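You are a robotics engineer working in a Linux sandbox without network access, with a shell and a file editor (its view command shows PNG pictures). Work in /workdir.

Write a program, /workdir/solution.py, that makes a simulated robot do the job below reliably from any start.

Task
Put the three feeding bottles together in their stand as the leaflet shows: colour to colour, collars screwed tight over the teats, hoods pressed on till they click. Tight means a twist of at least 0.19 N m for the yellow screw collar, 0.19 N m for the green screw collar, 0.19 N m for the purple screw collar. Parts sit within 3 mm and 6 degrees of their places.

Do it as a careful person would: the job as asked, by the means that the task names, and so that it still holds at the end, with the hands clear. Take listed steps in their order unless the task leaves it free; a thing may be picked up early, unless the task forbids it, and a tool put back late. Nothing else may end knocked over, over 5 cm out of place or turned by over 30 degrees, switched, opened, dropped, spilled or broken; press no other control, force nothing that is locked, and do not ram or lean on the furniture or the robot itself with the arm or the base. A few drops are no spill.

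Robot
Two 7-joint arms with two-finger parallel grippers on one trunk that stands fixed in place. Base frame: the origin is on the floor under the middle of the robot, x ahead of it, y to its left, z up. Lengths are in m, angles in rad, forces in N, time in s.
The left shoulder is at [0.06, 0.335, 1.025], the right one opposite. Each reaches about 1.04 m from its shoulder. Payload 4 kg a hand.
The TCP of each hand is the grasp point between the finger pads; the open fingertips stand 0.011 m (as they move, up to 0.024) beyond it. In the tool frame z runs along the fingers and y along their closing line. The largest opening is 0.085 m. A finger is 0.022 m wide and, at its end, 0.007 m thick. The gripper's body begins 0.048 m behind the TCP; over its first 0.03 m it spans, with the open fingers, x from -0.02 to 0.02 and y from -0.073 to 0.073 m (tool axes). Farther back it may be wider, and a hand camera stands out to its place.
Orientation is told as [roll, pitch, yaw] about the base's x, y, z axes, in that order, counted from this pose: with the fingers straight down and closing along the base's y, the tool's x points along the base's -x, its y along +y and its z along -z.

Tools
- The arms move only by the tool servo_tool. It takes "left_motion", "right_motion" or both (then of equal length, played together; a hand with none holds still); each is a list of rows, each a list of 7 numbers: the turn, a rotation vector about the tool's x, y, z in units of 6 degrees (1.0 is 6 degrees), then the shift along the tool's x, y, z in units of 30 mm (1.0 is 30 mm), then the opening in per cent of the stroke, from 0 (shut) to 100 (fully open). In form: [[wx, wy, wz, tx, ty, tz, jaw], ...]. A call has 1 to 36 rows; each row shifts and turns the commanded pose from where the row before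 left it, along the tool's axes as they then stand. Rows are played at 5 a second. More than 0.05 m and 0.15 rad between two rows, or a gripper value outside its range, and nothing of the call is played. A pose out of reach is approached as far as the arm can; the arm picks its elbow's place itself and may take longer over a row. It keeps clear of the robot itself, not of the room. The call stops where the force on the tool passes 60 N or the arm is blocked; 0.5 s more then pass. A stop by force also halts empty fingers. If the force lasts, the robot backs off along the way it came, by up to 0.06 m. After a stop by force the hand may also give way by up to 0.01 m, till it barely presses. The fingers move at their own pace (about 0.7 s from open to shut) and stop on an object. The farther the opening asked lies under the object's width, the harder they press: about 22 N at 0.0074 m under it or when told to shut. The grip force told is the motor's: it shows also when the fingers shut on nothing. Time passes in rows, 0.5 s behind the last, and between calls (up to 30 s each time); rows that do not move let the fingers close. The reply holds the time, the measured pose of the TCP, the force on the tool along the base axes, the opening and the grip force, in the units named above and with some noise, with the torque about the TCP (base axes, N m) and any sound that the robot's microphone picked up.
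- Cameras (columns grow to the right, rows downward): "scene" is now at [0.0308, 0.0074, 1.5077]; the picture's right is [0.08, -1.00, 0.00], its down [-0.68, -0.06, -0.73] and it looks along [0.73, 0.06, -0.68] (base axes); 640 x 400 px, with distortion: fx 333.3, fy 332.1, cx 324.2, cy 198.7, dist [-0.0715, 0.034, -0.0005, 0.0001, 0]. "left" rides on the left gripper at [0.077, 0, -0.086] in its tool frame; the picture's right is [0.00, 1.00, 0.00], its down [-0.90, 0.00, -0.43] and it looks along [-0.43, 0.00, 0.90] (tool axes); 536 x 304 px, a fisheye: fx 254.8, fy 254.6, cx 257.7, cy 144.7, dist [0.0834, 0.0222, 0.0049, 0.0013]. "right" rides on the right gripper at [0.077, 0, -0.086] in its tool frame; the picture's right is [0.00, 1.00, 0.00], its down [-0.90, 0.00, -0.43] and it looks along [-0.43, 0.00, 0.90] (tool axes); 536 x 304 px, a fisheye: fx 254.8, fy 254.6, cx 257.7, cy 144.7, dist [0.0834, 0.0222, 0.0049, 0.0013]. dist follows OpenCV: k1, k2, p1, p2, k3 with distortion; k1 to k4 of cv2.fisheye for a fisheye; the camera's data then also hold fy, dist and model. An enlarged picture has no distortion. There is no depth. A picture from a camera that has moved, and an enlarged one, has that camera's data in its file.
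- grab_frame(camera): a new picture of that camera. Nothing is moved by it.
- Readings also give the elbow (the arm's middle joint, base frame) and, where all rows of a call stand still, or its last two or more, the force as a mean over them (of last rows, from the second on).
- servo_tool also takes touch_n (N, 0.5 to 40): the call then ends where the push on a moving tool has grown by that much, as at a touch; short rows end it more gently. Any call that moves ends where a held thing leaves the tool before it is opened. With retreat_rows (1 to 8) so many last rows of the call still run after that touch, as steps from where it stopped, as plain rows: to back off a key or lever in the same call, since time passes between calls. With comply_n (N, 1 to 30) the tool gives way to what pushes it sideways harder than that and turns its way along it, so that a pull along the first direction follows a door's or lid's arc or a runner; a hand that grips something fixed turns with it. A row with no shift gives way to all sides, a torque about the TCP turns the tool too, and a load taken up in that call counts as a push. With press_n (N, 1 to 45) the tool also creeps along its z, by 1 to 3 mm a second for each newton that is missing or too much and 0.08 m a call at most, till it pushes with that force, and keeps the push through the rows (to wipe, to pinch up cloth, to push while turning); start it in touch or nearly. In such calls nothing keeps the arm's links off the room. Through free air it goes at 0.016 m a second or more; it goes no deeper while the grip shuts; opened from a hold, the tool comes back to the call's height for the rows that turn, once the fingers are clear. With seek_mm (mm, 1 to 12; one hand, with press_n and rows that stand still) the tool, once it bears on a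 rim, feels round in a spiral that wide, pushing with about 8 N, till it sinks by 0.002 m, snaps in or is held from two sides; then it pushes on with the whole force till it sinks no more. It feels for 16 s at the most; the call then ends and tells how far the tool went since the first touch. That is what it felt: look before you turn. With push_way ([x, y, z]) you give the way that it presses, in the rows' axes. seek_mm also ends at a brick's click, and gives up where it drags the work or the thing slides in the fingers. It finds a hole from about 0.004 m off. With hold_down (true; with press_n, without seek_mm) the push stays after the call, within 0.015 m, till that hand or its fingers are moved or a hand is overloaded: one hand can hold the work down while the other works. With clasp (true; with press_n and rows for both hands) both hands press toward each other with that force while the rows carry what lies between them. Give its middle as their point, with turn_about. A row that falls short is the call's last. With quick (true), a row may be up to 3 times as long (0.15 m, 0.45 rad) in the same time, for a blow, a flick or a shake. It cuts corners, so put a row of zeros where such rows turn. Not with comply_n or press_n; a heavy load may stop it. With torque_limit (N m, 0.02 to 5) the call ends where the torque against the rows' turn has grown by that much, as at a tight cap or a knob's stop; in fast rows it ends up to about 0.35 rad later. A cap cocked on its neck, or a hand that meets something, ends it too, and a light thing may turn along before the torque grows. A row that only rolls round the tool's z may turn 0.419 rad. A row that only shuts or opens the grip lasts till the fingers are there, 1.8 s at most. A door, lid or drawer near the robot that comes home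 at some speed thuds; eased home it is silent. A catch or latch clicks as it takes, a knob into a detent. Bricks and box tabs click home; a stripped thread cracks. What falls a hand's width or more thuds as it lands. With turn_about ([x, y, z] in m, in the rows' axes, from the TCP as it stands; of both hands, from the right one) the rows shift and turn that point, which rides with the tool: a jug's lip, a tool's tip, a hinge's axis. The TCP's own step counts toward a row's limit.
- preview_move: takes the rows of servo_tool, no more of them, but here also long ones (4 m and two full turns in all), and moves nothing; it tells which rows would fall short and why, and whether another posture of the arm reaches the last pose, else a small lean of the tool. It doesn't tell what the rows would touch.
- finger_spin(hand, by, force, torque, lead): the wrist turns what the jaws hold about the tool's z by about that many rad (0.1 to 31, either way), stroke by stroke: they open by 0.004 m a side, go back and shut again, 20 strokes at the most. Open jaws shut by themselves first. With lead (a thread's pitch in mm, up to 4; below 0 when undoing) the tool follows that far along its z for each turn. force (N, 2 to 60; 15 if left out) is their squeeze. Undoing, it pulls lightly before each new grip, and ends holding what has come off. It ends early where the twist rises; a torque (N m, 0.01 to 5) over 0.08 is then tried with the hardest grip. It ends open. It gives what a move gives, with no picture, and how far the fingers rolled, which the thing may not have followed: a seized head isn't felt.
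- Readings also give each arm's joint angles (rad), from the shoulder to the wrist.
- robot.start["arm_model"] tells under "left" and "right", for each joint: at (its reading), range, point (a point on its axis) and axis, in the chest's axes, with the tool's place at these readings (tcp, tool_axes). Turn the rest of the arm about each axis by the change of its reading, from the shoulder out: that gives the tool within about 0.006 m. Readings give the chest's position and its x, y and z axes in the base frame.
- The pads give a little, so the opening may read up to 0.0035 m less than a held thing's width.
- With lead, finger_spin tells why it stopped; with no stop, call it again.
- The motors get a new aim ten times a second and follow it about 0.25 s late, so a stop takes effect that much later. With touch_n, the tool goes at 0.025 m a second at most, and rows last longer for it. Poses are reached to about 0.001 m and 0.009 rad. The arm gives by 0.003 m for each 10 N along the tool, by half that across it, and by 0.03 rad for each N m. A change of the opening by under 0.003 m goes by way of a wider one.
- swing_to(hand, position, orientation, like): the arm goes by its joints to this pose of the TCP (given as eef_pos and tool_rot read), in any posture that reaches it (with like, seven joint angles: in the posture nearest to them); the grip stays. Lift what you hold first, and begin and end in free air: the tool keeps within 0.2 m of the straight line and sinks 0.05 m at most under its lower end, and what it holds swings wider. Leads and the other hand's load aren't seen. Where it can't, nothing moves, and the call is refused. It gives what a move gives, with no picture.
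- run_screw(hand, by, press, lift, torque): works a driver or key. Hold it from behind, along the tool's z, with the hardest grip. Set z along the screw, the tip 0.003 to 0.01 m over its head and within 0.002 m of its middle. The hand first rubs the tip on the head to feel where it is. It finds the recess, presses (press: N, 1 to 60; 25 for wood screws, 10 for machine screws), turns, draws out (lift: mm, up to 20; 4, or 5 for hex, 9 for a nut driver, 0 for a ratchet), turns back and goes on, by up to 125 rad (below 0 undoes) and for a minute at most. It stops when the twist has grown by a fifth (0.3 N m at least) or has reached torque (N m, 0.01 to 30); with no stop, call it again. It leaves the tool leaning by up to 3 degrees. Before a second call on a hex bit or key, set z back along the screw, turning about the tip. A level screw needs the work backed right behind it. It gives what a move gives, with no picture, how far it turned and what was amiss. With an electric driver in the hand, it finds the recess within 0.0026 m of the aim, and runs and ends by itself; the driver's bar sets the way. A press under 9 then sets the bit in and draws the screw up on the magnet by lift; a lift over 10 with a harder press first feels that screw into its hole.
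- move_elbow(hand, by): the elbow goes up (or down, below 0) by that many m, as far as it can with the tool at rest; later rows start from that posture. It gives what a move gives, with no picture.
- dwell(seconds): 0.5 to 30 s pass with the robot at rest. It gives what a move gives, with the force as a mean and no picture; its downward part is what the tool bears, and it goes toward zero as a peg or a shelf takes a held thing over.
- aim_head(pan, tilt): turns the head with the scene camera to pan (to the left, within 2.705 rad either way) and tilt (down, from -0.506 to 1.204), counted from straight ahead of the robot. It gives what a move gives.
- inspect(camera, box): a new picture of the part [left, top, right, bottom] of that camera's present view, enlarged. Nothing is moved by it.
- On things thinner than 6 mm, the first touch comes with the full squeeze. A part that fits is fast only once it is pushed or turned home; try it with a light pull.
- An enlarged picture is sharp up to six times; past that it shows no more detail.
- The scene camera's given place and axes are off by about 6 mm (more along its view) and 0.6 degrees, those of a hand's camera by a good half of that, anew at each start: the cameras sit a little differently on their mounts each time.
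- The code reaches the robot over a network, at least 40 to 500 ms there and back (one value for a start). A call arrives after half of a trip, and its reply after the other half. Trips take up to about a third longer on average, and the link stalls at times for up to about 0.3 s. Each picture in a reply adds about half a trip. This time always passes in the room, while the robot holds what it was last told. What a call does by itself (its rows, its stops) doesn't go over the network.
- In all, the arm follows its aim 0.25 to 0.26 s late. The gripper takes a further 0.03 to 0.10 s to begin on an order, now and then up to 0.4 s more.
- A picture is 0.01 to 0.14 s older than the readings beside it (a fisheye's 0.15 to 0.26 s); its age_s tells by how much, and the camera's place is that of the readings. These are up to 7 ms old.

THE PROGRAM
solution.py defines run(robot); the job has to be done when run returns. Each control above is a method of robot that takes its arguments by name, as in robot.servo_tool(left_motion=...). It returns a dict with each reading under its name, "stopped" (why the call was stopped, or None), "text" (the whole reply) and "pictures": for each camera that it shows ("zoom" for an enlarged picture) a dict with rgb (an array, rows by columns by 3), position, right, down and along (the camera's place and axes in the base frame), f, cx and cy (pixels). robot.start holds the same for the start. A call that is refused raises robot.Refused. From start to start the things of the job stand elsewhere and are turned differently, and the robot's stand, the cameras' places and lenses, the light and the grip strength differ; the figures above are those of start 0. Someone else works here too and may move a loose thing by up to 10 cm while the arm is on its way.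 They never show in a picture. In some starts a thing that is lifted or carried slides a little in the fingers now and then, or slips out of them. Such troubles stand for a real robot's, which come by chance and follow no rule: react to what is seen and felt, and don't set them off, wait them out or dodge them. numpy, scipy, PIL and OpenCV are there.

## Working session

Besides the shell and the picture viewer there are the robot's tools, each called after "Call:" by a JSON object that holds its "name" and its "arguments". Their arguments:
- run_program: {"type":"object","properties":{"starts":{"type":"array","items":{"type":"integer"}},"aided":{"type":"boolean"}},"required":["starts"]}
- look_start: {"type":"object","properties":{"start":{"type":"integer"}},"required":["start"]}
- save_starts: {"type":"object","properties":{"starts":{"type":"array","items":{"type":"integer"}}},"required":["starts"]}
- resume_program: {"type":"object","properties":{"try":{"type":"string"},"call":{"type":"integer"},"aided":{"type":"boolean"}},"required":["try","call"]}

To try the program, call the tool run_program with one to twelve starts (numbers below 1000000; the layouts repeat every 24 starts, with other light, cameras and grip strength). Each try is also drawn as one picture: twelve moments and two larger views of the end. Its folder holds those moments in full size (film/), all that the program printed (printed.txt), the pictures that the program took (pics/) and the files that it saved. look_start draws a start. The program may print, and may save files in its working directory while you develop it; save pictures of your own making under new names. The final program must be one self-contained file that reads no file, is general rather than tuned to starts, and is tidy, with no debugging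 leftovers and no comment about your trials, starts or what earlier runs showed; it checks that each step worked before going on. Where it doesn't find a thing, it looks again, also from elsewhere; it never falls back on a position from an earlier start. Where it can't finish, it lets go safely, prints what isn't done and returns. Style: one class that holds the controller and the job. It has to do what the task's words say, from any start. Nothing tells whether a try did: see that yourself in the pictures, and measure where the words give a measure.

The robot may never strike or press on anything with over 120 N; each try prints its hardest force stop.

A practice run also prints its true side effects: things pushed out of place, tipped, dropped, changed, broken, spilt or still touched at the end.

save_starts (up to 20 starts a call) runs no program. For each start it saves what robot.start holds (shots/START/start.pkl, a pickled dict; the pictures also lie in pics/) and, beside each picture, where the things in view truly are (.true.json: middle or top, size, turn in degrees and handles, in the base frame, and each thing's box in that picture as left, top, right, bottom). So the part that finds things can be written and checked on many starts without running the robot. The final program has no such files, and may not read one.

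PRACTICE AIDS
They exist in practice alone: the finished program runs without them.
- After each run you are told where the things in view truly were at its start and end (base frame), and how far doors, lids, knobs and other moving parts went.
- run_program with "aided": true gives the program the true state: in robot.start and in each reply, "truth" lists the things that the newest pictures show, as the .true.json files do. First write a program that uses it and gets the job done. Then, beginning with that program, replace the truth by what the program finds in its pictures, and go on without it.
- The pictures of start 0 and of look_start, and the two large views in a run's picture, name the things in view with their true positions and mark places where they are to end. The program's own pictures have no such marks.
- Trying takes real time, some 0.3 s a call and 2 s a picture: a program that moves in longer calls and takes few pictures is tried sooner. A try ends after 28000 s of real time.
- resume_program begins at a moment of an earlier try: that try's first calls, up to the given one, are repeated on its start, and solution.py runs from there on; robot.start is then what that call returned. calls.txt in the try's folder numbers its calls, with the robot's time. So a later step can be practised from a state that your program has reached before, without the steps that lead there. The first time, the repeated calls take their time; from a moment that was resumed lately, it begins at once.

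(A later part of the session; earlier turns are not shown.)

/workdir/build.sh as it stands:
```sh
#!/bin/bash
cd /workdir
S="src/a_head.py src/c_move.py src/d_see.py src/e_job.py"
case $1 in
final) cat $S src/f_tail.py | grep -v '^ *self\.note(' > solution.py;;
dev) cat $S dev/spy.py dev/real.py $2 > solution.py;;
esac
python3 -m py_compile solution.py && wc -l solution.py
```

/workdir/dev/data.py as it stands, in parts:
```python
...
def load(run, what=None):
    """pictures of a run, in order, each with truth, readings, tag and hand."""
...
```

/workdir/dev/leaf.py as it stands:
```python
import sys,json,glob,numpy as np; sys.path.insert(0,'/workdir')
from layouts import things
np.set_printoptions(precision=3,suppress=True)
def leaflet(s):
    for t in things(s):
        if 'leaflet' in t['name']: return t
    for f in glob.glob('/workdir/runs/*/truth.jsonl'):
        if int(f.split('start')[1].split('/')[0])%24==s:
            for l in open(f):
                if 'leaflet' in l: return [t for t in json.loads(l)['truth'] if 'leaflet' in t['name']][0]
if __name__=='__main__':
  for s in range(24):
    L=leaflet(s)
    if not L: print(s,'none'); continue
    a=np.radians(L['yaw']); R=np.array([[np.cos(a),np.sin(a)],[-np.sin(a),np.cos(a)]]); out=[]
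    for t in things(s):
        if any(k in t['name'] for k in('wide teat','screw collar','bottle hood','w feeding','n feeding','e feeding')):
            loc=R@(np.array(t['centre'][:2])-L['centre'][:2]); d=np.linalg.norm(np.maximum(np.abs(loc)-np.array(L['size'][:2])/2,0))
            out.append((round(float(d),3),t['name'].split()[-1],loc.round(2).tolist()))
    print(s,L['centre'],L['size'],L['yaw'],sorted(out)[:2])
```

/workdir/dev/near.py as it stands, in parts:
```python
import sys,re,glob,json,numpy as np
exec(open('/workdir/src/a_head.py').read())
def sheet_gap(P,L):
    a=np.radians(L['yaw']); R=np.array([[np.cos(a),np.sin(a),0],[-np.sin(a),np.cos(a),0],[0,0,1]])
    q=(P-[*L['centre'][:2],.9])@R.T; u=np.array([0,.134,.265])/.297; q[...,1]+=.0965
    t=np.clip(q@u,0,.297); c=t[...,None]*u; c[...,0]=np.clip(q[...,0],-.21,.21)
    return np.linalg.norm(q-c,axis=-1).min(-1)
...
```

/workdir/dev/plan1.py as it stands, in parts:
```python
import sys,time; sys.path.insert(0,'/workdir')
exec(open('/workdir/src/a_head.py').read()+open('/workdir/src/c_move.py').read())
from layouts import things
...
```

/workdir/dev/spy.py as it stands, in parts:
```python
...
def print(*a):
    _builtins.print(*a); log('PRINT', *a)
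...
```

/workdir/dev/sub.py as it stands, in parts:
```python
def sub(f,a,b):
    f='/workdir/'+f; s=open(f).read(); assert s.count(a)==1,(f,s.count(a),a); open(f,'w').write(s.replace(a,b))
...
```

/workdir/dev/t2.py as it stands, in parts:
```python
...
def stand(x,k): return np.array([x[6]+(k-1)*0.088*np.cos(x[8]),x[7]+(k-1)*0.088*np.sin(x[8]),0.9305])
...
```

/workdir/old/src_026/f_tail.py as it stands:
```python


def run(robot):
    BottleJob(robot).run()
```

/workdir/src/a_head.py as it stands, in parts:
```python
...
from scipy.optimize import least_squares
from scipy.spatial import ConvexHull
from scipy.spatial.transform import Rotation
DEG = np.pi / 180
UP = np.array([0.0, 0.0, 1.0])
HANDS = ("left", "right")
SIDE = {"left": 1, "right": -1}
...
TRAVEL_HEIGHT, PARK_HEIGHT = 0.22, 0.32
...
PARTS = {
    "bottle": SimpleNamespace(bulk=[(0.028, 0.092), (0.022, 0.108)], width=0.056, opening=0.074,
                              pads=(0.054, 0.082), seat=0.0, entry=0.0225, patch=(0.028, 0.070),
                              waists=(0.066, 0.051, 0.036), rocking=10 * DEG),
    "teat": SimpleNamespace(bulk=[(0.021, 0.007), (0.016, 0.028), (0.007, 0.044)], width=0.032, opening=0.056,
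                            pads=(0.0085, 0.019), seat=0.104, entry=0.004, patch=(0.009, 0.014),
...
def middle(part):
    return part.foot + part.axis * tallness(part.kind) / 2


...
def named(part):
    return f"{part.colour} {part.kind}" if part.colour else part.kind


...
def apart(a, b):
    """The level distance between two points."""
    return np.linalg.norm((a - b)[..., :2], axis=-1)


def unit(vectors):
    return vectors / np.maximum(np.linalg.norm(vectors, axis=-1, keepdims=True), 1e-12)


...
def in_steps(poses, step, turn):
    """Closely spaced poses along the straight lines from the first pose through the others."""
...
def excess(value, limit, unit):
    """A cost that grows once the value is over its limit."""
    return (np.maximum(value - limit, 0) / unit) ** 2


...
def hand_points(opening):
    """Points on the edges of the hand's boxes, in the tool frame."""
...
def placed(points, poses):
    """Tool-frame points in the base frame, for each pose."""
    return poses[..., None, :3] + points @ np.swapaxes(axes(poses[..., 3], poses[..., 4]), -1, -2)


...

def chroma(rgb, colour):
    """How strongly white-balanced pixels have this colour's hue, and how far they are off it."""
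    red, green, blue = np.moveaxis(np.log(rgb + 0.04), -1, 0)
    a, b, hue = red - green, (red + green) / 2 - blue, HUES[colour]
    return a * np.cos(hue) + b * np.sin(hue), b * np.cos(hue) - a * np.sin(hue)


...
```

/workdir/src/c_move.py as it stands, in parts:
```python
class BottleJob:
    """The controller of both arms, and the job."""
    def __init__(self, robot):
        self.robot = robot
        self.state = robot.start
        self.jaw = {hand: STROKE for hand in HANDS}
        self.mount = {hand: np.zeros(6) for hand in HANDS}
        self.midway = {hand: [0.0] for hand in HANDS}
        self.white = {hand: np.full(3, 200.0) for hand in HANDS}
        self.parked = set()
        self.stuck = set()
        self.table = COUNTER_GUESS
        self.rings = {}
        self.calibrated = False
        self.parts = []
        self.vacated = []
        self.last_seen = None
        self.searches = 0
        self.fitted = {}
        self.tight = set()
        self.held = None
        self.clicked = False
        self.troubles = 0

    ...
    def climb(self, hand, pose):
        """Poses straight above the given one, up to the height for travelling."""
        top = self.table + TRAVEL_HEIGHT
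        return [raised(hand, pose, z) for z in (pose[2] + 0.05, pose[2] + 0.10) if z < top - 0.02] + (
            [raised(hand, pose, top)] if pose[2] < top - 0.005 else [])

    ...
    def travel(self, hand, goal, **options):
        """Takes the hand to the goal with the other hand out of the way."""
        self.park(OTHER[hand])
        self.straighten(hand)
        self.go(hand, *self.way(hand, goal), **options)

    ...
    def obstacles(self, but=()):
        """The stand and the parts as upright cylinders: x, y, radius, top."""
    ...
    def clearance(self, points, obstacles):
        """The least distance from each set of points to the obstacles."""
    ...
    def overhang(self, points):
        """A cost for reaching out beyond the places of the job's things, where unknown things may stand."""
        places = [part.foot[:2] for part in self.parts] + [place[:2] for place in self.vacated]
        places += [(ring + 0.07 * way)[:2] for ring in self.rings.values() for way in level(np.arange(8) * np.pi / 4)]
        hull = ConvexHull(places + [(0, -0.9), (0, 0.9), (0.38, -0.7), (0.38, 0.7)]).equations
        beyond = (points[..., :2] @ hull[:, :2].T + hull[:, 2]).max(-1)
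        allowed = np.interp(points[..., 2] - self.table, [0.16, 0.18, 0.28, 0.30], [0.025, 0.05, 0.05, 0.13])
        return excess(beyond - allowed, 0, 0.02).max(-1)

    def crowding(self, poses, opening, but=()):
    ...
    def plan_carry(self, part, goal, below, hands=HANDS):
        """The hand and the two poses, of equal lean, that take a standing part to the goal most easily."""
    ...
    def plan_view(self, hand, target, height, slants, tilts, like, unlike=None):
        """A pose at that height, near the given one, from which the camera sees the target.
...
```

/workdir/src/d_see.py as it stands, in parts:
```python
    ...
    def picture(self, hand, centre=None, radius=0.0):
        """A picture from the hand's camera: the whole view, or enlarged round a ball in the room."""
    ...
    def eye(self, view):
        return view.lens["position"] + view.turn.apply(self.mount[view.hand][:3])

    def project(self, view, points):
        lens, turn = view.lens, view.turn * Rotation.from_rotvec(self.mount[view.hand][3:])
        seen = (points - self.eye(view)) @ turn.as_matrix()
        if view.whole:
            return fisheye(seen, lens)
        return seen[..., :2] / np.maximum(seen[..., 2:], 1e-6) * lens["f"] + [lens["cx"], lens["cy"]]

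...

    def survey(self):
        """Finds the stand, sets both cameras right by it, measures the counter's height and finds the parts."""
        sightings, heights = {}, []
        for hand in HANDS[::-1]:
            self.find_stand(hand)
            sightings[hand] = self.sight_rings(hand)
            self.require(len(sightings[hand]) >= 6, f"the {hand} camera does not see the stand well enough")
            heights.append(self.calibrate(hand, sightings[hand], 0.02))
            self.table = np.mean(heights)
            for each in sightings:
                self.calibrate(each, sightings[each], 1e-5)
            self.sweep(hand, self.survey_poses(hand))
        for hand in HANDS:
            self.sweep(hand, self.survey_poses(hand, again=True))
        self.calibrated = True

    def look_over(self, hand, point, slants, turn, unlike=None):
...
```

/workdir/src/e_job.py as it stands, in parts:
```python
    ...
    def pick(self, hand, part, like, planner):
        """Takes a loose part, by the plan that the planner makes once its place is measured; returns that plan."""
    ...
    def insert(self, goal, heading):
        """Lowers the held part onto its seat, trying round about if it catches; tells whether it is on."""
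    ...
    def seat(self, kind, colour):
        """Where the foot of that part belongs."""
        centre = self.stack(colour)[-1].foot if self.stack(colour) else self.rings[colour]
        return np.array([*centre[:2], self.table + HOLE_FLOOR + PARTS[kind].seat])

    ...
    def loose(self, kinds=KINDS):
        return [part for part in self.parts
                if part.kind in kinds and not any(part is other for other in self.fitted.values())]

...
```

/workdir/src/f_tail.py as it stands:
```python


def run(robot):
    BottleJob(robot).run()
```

View /workdir/view/b.png

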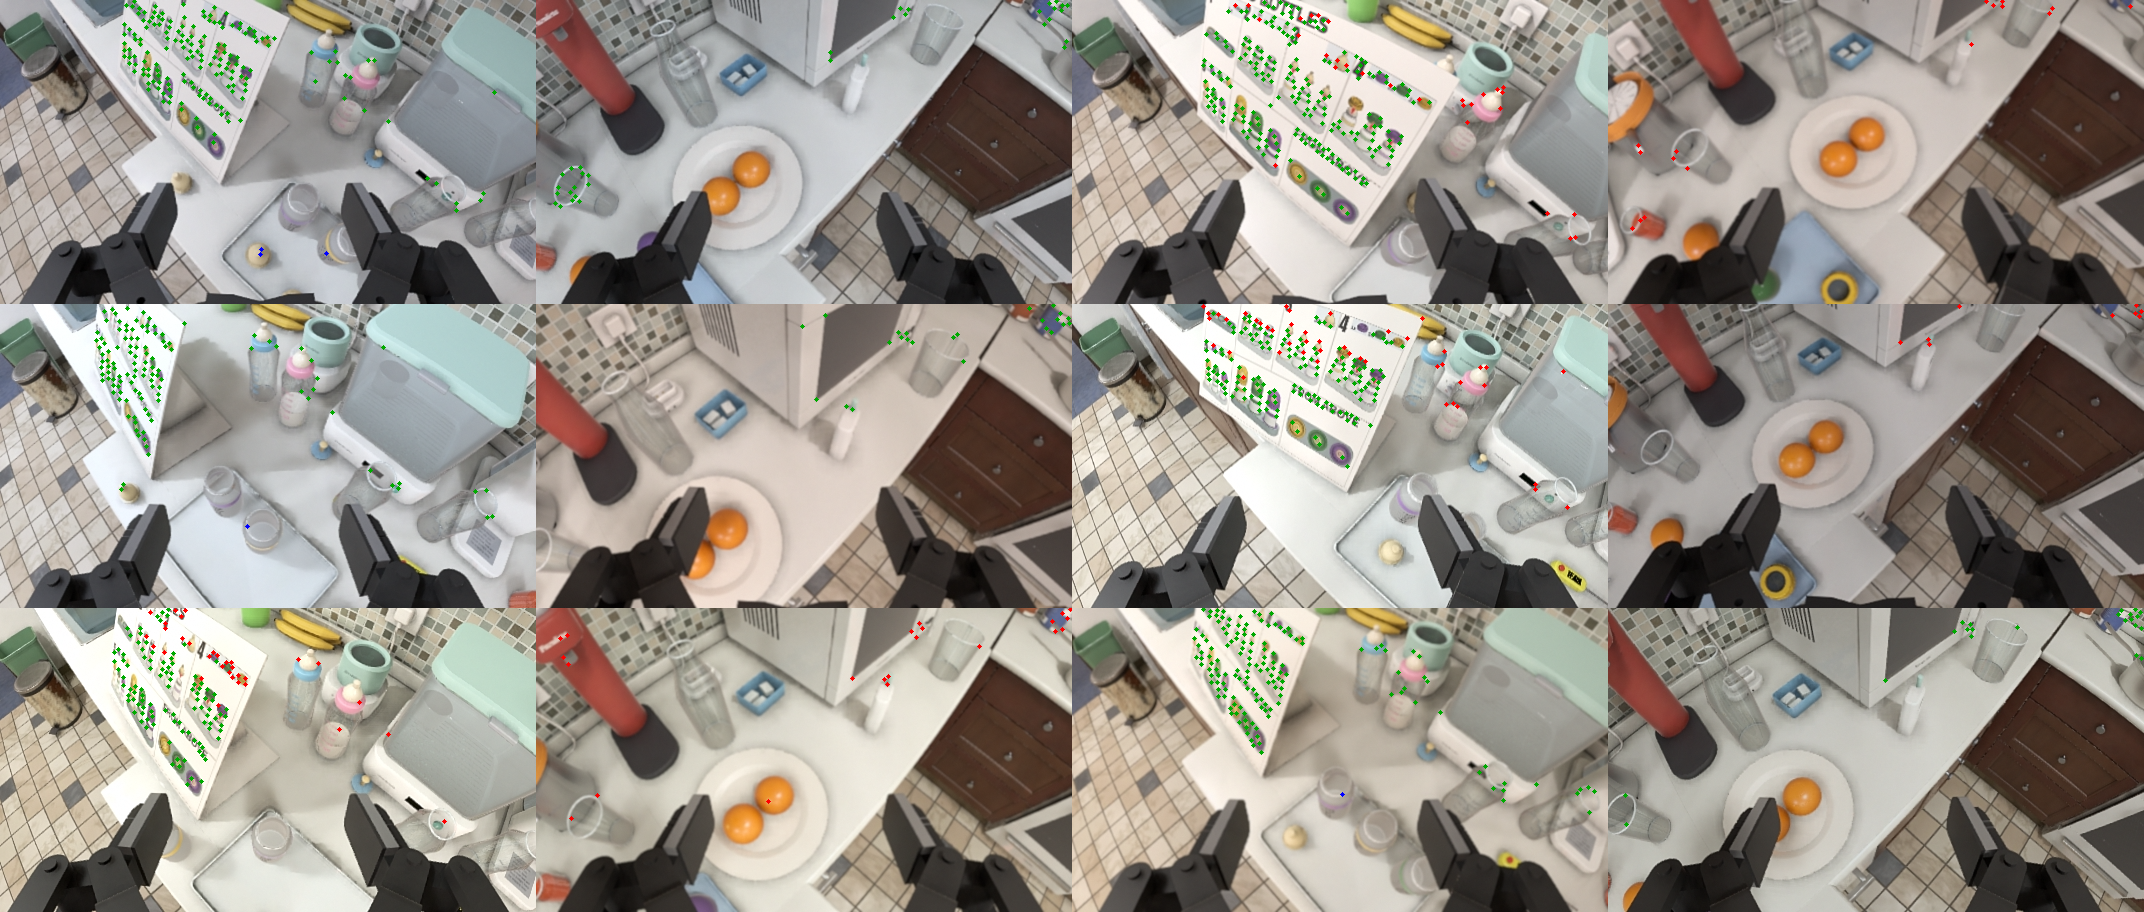

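```bash
cd /workdir; cat > /tmp/e3.py <<'E'
exec(open('/workdir/dev/sub.py').read())
sub('src/a_head.py','import ConvexHull','import ConvexHull, KDTree')
sub('src/c_move.py','''        self.parts = []
''','''        self.parts = []
        self.clutter = KDTree(np.empty((0, 3)))
''')
sub('src/c_move.py','''        """A cost for reaching out beyond the places of the job's things, where unknown things may stand."""''',
'''        """A cost for coming near the clutter, or reaching out beyond the job's things, where more of it may stand."""''')
sub('src/c_move.py','''        return excess(beyond - allowed, 0, 0.02).max(-1)
''','''        gap = self.clutter.query(points, distance_upper_bound=0.055)[0].min(-1)
        return excess(beyond - allowed, 0, 0.02).max(-1) + excess(-gap, -0.055, 0.006)
''')
sub('src/d_see.py','''    def project(self, view, points):
        lens, turn = view.lens, view.turn * Rotation.from_rotvec(self.mount[view.hand][3:])
        seen = (points - self.eye(view)) @ turn.as_matrix()
''','''    def eye_axes(self, view):
        return (view.turn * Rotation.from_rotvec(self.mount[view.hand][3:])).as_matrix()

    def project(self, view, points):
        lens, seen = view.lens, (points - self.eye(view)) @ self.eye_axes(view)
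''')
sub('src/d_see.py','''    def survey(self):
        """Finds the stand, sets both cameras right by it, measures the counter's height and finds the parts."""''',
'''    def sight_clutter(self, hand):
        """Points on the other things at this hand's end of the counter, found by how they shift between pictures."""
        pose, views = np.array([0.56, SIDE[hand] * 0.45, self.table + PARK_HEIGHT, SIDE[hand] * 45 * DEG, 55 * DEG]), []
        for shift in ([0, 0, 0.03], [0, 0, 0], [-0.02, SIDE[hand] * 0.02, 0]):
            self.travel(hand, pose + [*shift, 0, 0], rest=3)
            views.append(self.picture(hand))
        greys = [cv2.cvtColor(view.lens["rgb"], cv2.COLOR_RGB2GRAY) for view in views]
        corners = cv2.goodFeaturesToTrack(greys[1], 1000, 0.02, 5)
        rays = fisheye_rays(corners[:, 0], views[1].lens) @ self.eye_axes(views[1]).T
        points = self.eye(views[1]) + rays[:, None] / np.linspace(7, 0.7, 400)[:, None]
        tracks = {k: cv2.calcOpticalFlowPyrLK(greys[1], greys[k], corners, None, winSize=(15, 15))[0] for k in (0, 2)}
        miss = np.max([apart(self.project(views[k], points), track) for k, track in tracks.items()], 0)
        points = points[np.arange(len(points)), miss.argmin(1)][miss.min(1) < 1]
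        return points[(points[:, 2] > self.table + 0.05) & (self.clearance(points[:, None], self.obstacles()) > 0.025)]

    def survey(self):
        """Finds the stand, sets both cameras right by it, and finds the counter's height, the parts and the clutter."""''')
sub('src/d_see.py','''        self.calibrated = True
''','''        points = np.concatenate([self.sight_clutter(hand) for hand in HANDS])
        # A thing may reach higher than what shows of it.
        self.clutter = KDTree(np.concatenate([points, points + 0.03 * UP]))
        self.calibrated = True
''')
sub('src/a_head.py','''def chroma(rgb''','''def fisheye_rays(pixels, lens):
    """The directions, in the camera's axes, of what appears at these pixels of its whole view."""
    flat, angles = (pixels - [lens["cx"], lens["cy"]]) / [lens["f"], lens["fy"]], np.linspace(0, 1.4, 300)
    angle = np.interp(apart(flat, 0), angles * np.polyval([*lens["dist"][::-1], 1], angles ** 2), angles)
    return np.column_stack([unit(flat) * np.sin(angle)[:, None], np.cos(angle)])


def chroma(rgb''')
E
python3 /tmp/e3.py
cat > dev/stereo.py <<'E'
import sys,pickle,glob,json,time; sys.path.insert(0,'/workdir/dev')
from off import *
from near import sheet_gap
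from leaf import leaflet
def job_of(f):
    S=pickle.load(open(f,'rb')); j=BottleJob(SimpleNamespace(start=S['read'])); vars(j).update({k:v for k,v in S.items() if k!='read'}); j.note=lambda *a:None; return j
if __name__=='__main__':
  for f in sorted(glob.glob('/workdir/runs/029*/stereo.pkl')):
    j=job_of(f); s=int(f.split('start')[1].split('/')[0]); L=leaflet(s%24)
    if not L: continue
    j.travel=lambda *a,**k:None; it={h:iter(j.views[h]) for h in HANDS}; j.picture=lambda h:next(it[h])
    P=np.concatenate([j.sight_clutter(h) for h in HANDS]); tree=KDTree(np.concatenate([P,P+.03*UP])); none=j.clutter
    print('start',s,len(P))
    for kind in ('bottle','teat'):
      for part in j.loose([kind]):
        if sheet_gap(middle(part)[None].copy(),L)>.2: continue
        out=[]
        for j.clutter in (none,tree):
            t0=time.time(); plan=j.plan_carry(part,j.seat(kind,part.colour or 'green'),[]); t=time.time()-t0
            v=j.plan_view(plan.hand,middle(part),TRAVEL_HEIGHT,(22,34) if kind=='bottle' else (0,26),(8,32),plan.pick)
            pts=hand_points(PARTS[kind].opening); way=np.array(in_steps([v]+j.climb(plan.hand,plan.pick)[::-1]+[plan.pick],.02,.07))
            out.append(f"{plan.hand[0]} h{plan.pick[3]/DEG:4.0f} l{plan.pick[4]/DEG:3.0f} cost {plan.cost:5.1f} gap view {sheet_gap(placed(pts,v),L)*1e3:3.0f} way {sheet_gap(placed(pts,way),L).min()*1e3:3.0f} {t:.1f}s")
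        print(f'  {named(part):14}',part.foot[:2].round(2),' | '.join(out))
      j.parts=[p for p in j.parts if p.kind!=kind]; j.vacated+=[p.foot for p in job_of(f).parts if p.kind==kind]
E
python3 dev/stereo.py 2>&1 | grep -v Warn
```

```text
start 10 354
  purple bottle  [0.66 0.46] l h  52 l 12 cost   2.9 gap view 244 way  66 1.4s | l h  52 l 12 cost   2.9 gap view 244 way  66 1.6s
  teat           [0.57 0.46] l h  14 l  6 cost   0.2 gap view 186 way  95 1.2s | l h  14 l  6 cost   0.2 gap view 186 way  95 1.2s
  teat           [0.55 0.65] l h  62 l 30 cost   1.9 gap view 155 way  18 1.0s | l h  32 l 24 cost   2.6 gap view 151 way  25 1.0s
start 11 456
  yellow bottle  [0.65 0.28] l h -45 l 18 cost   0.6 gap view 101 way  83 1.0s | l h -45 l 18 cost   0.6 gap view 101 way  83 1.3s
  purple bottle  [0.65 0.38] l h -25 l 12 cost   0.6 gap view 125 way   1 1.3s | l h  75 l 24 cost   9.4 gap view 200 way  28 1.6s
  teat           [0.54 0.28] l h  -7 l 18 cost   0.5 gap view 185 way 121 1.3s | l h  -7 l 18 cost   0.5 gap view 185 way 121 1.5s
  teat           [0.73 0.41] l h  26 l 30 cost   1.9 gap view 111 way   0 1.1s | l h  66 l 42 cost   5.4 gap view 162 way  21 1.3s
start 18 287
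  purple bottle  [0.6  0.57] l h  53 l 18 cost   2.5 gap view 228 way  66 1.6s | l h  53 l 18 cost   2.5 gap view 228 way  66 1.8s
  teat           [0.48 0.71] l h  72 l 24 cost   2.7 gap view 142 way  15 1.0s | l h  22 l 24 cost   2.8 gap view 161 way  33 1.4s
start 19 342
  yellow bottle  [0.72 0.34] l h  41 l 18 cost   1.0 gap view 282 way 139 1.2s | l h  41 l 18 cost   1.0 gap view 282 way 139 1.3s
  purple bottle  [0.72 0.43] l h  58 l 18 cost   4.5 gap view 231 way  53 1.1s | l h  58 l 18 cost   4.5 gap view 231 way  53 1.3s
  teat           [0.65 0.4 ] l h   6 l 18 cost   0.5 gap view 226 way  85 1.0s | l h   6 l 18 cost   0.5 gap view 226 way  85 1.2s
start 2 320
  purple bottle  [0.6  0.47] l h  14 l 18 cost   1.0 gap view 123 way  42 2.0s | l h  14 l 18 cost   1.0 gap view 123 way  42 1.9s
  yellow bottle  [0.49 0.58] l h  20 l 18 cost   0.6 gap view  77 way  67 1.2s | l h  20 l 18 cost   0.6 gap view  77 way  67 1.9s
start 36 194
  green bottle   [0.7  0.51] l h  36 l 18 cost   0.9 gap view 221 way  57 1.1s | l h  36 l 18 cost   0.9 gap view 221 way  57 1.2s
  teat           [0.59 0.58] l h  55 l 30 cost   1.9 gap view 228 way  63 0.9s | l h  55 l 30 cost   1.9 gap view 228 way  63 0.9s
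start 8 393
  yellow bottle  [0.68 0.38] l h  14 l 18 cost   0.9 gap view 150 way  53 1.7s | l h  14 l 18 cost   0.9 gap view 150 way  53 1.9s
  purple bottle  [0.6  0.42] l h -11 l 12 cost   0.3 gap view  34 way  16 1.5s | l h  39 l 18 cost   0.9 gap view 197 way  38 1.7s
  teat           [0.51 0.4 ] l h   8 l  6 cost   0.1 gap view 133 way  67 1.4s | l h   8 l  6 cost   0.1 gap view 133 way  67 1.6s
  teat           [0.48 0.55] l h -13 l  6 cost   0.2 gap view 153 way  25 1.4s | l h  -3 l 18 cost   0.9 gap view 131 way  41 1.6s
```

```bash
cd /workdir; ./build.sh dev; cp -r src old/src_030
```

```text
1721 solution.py
```

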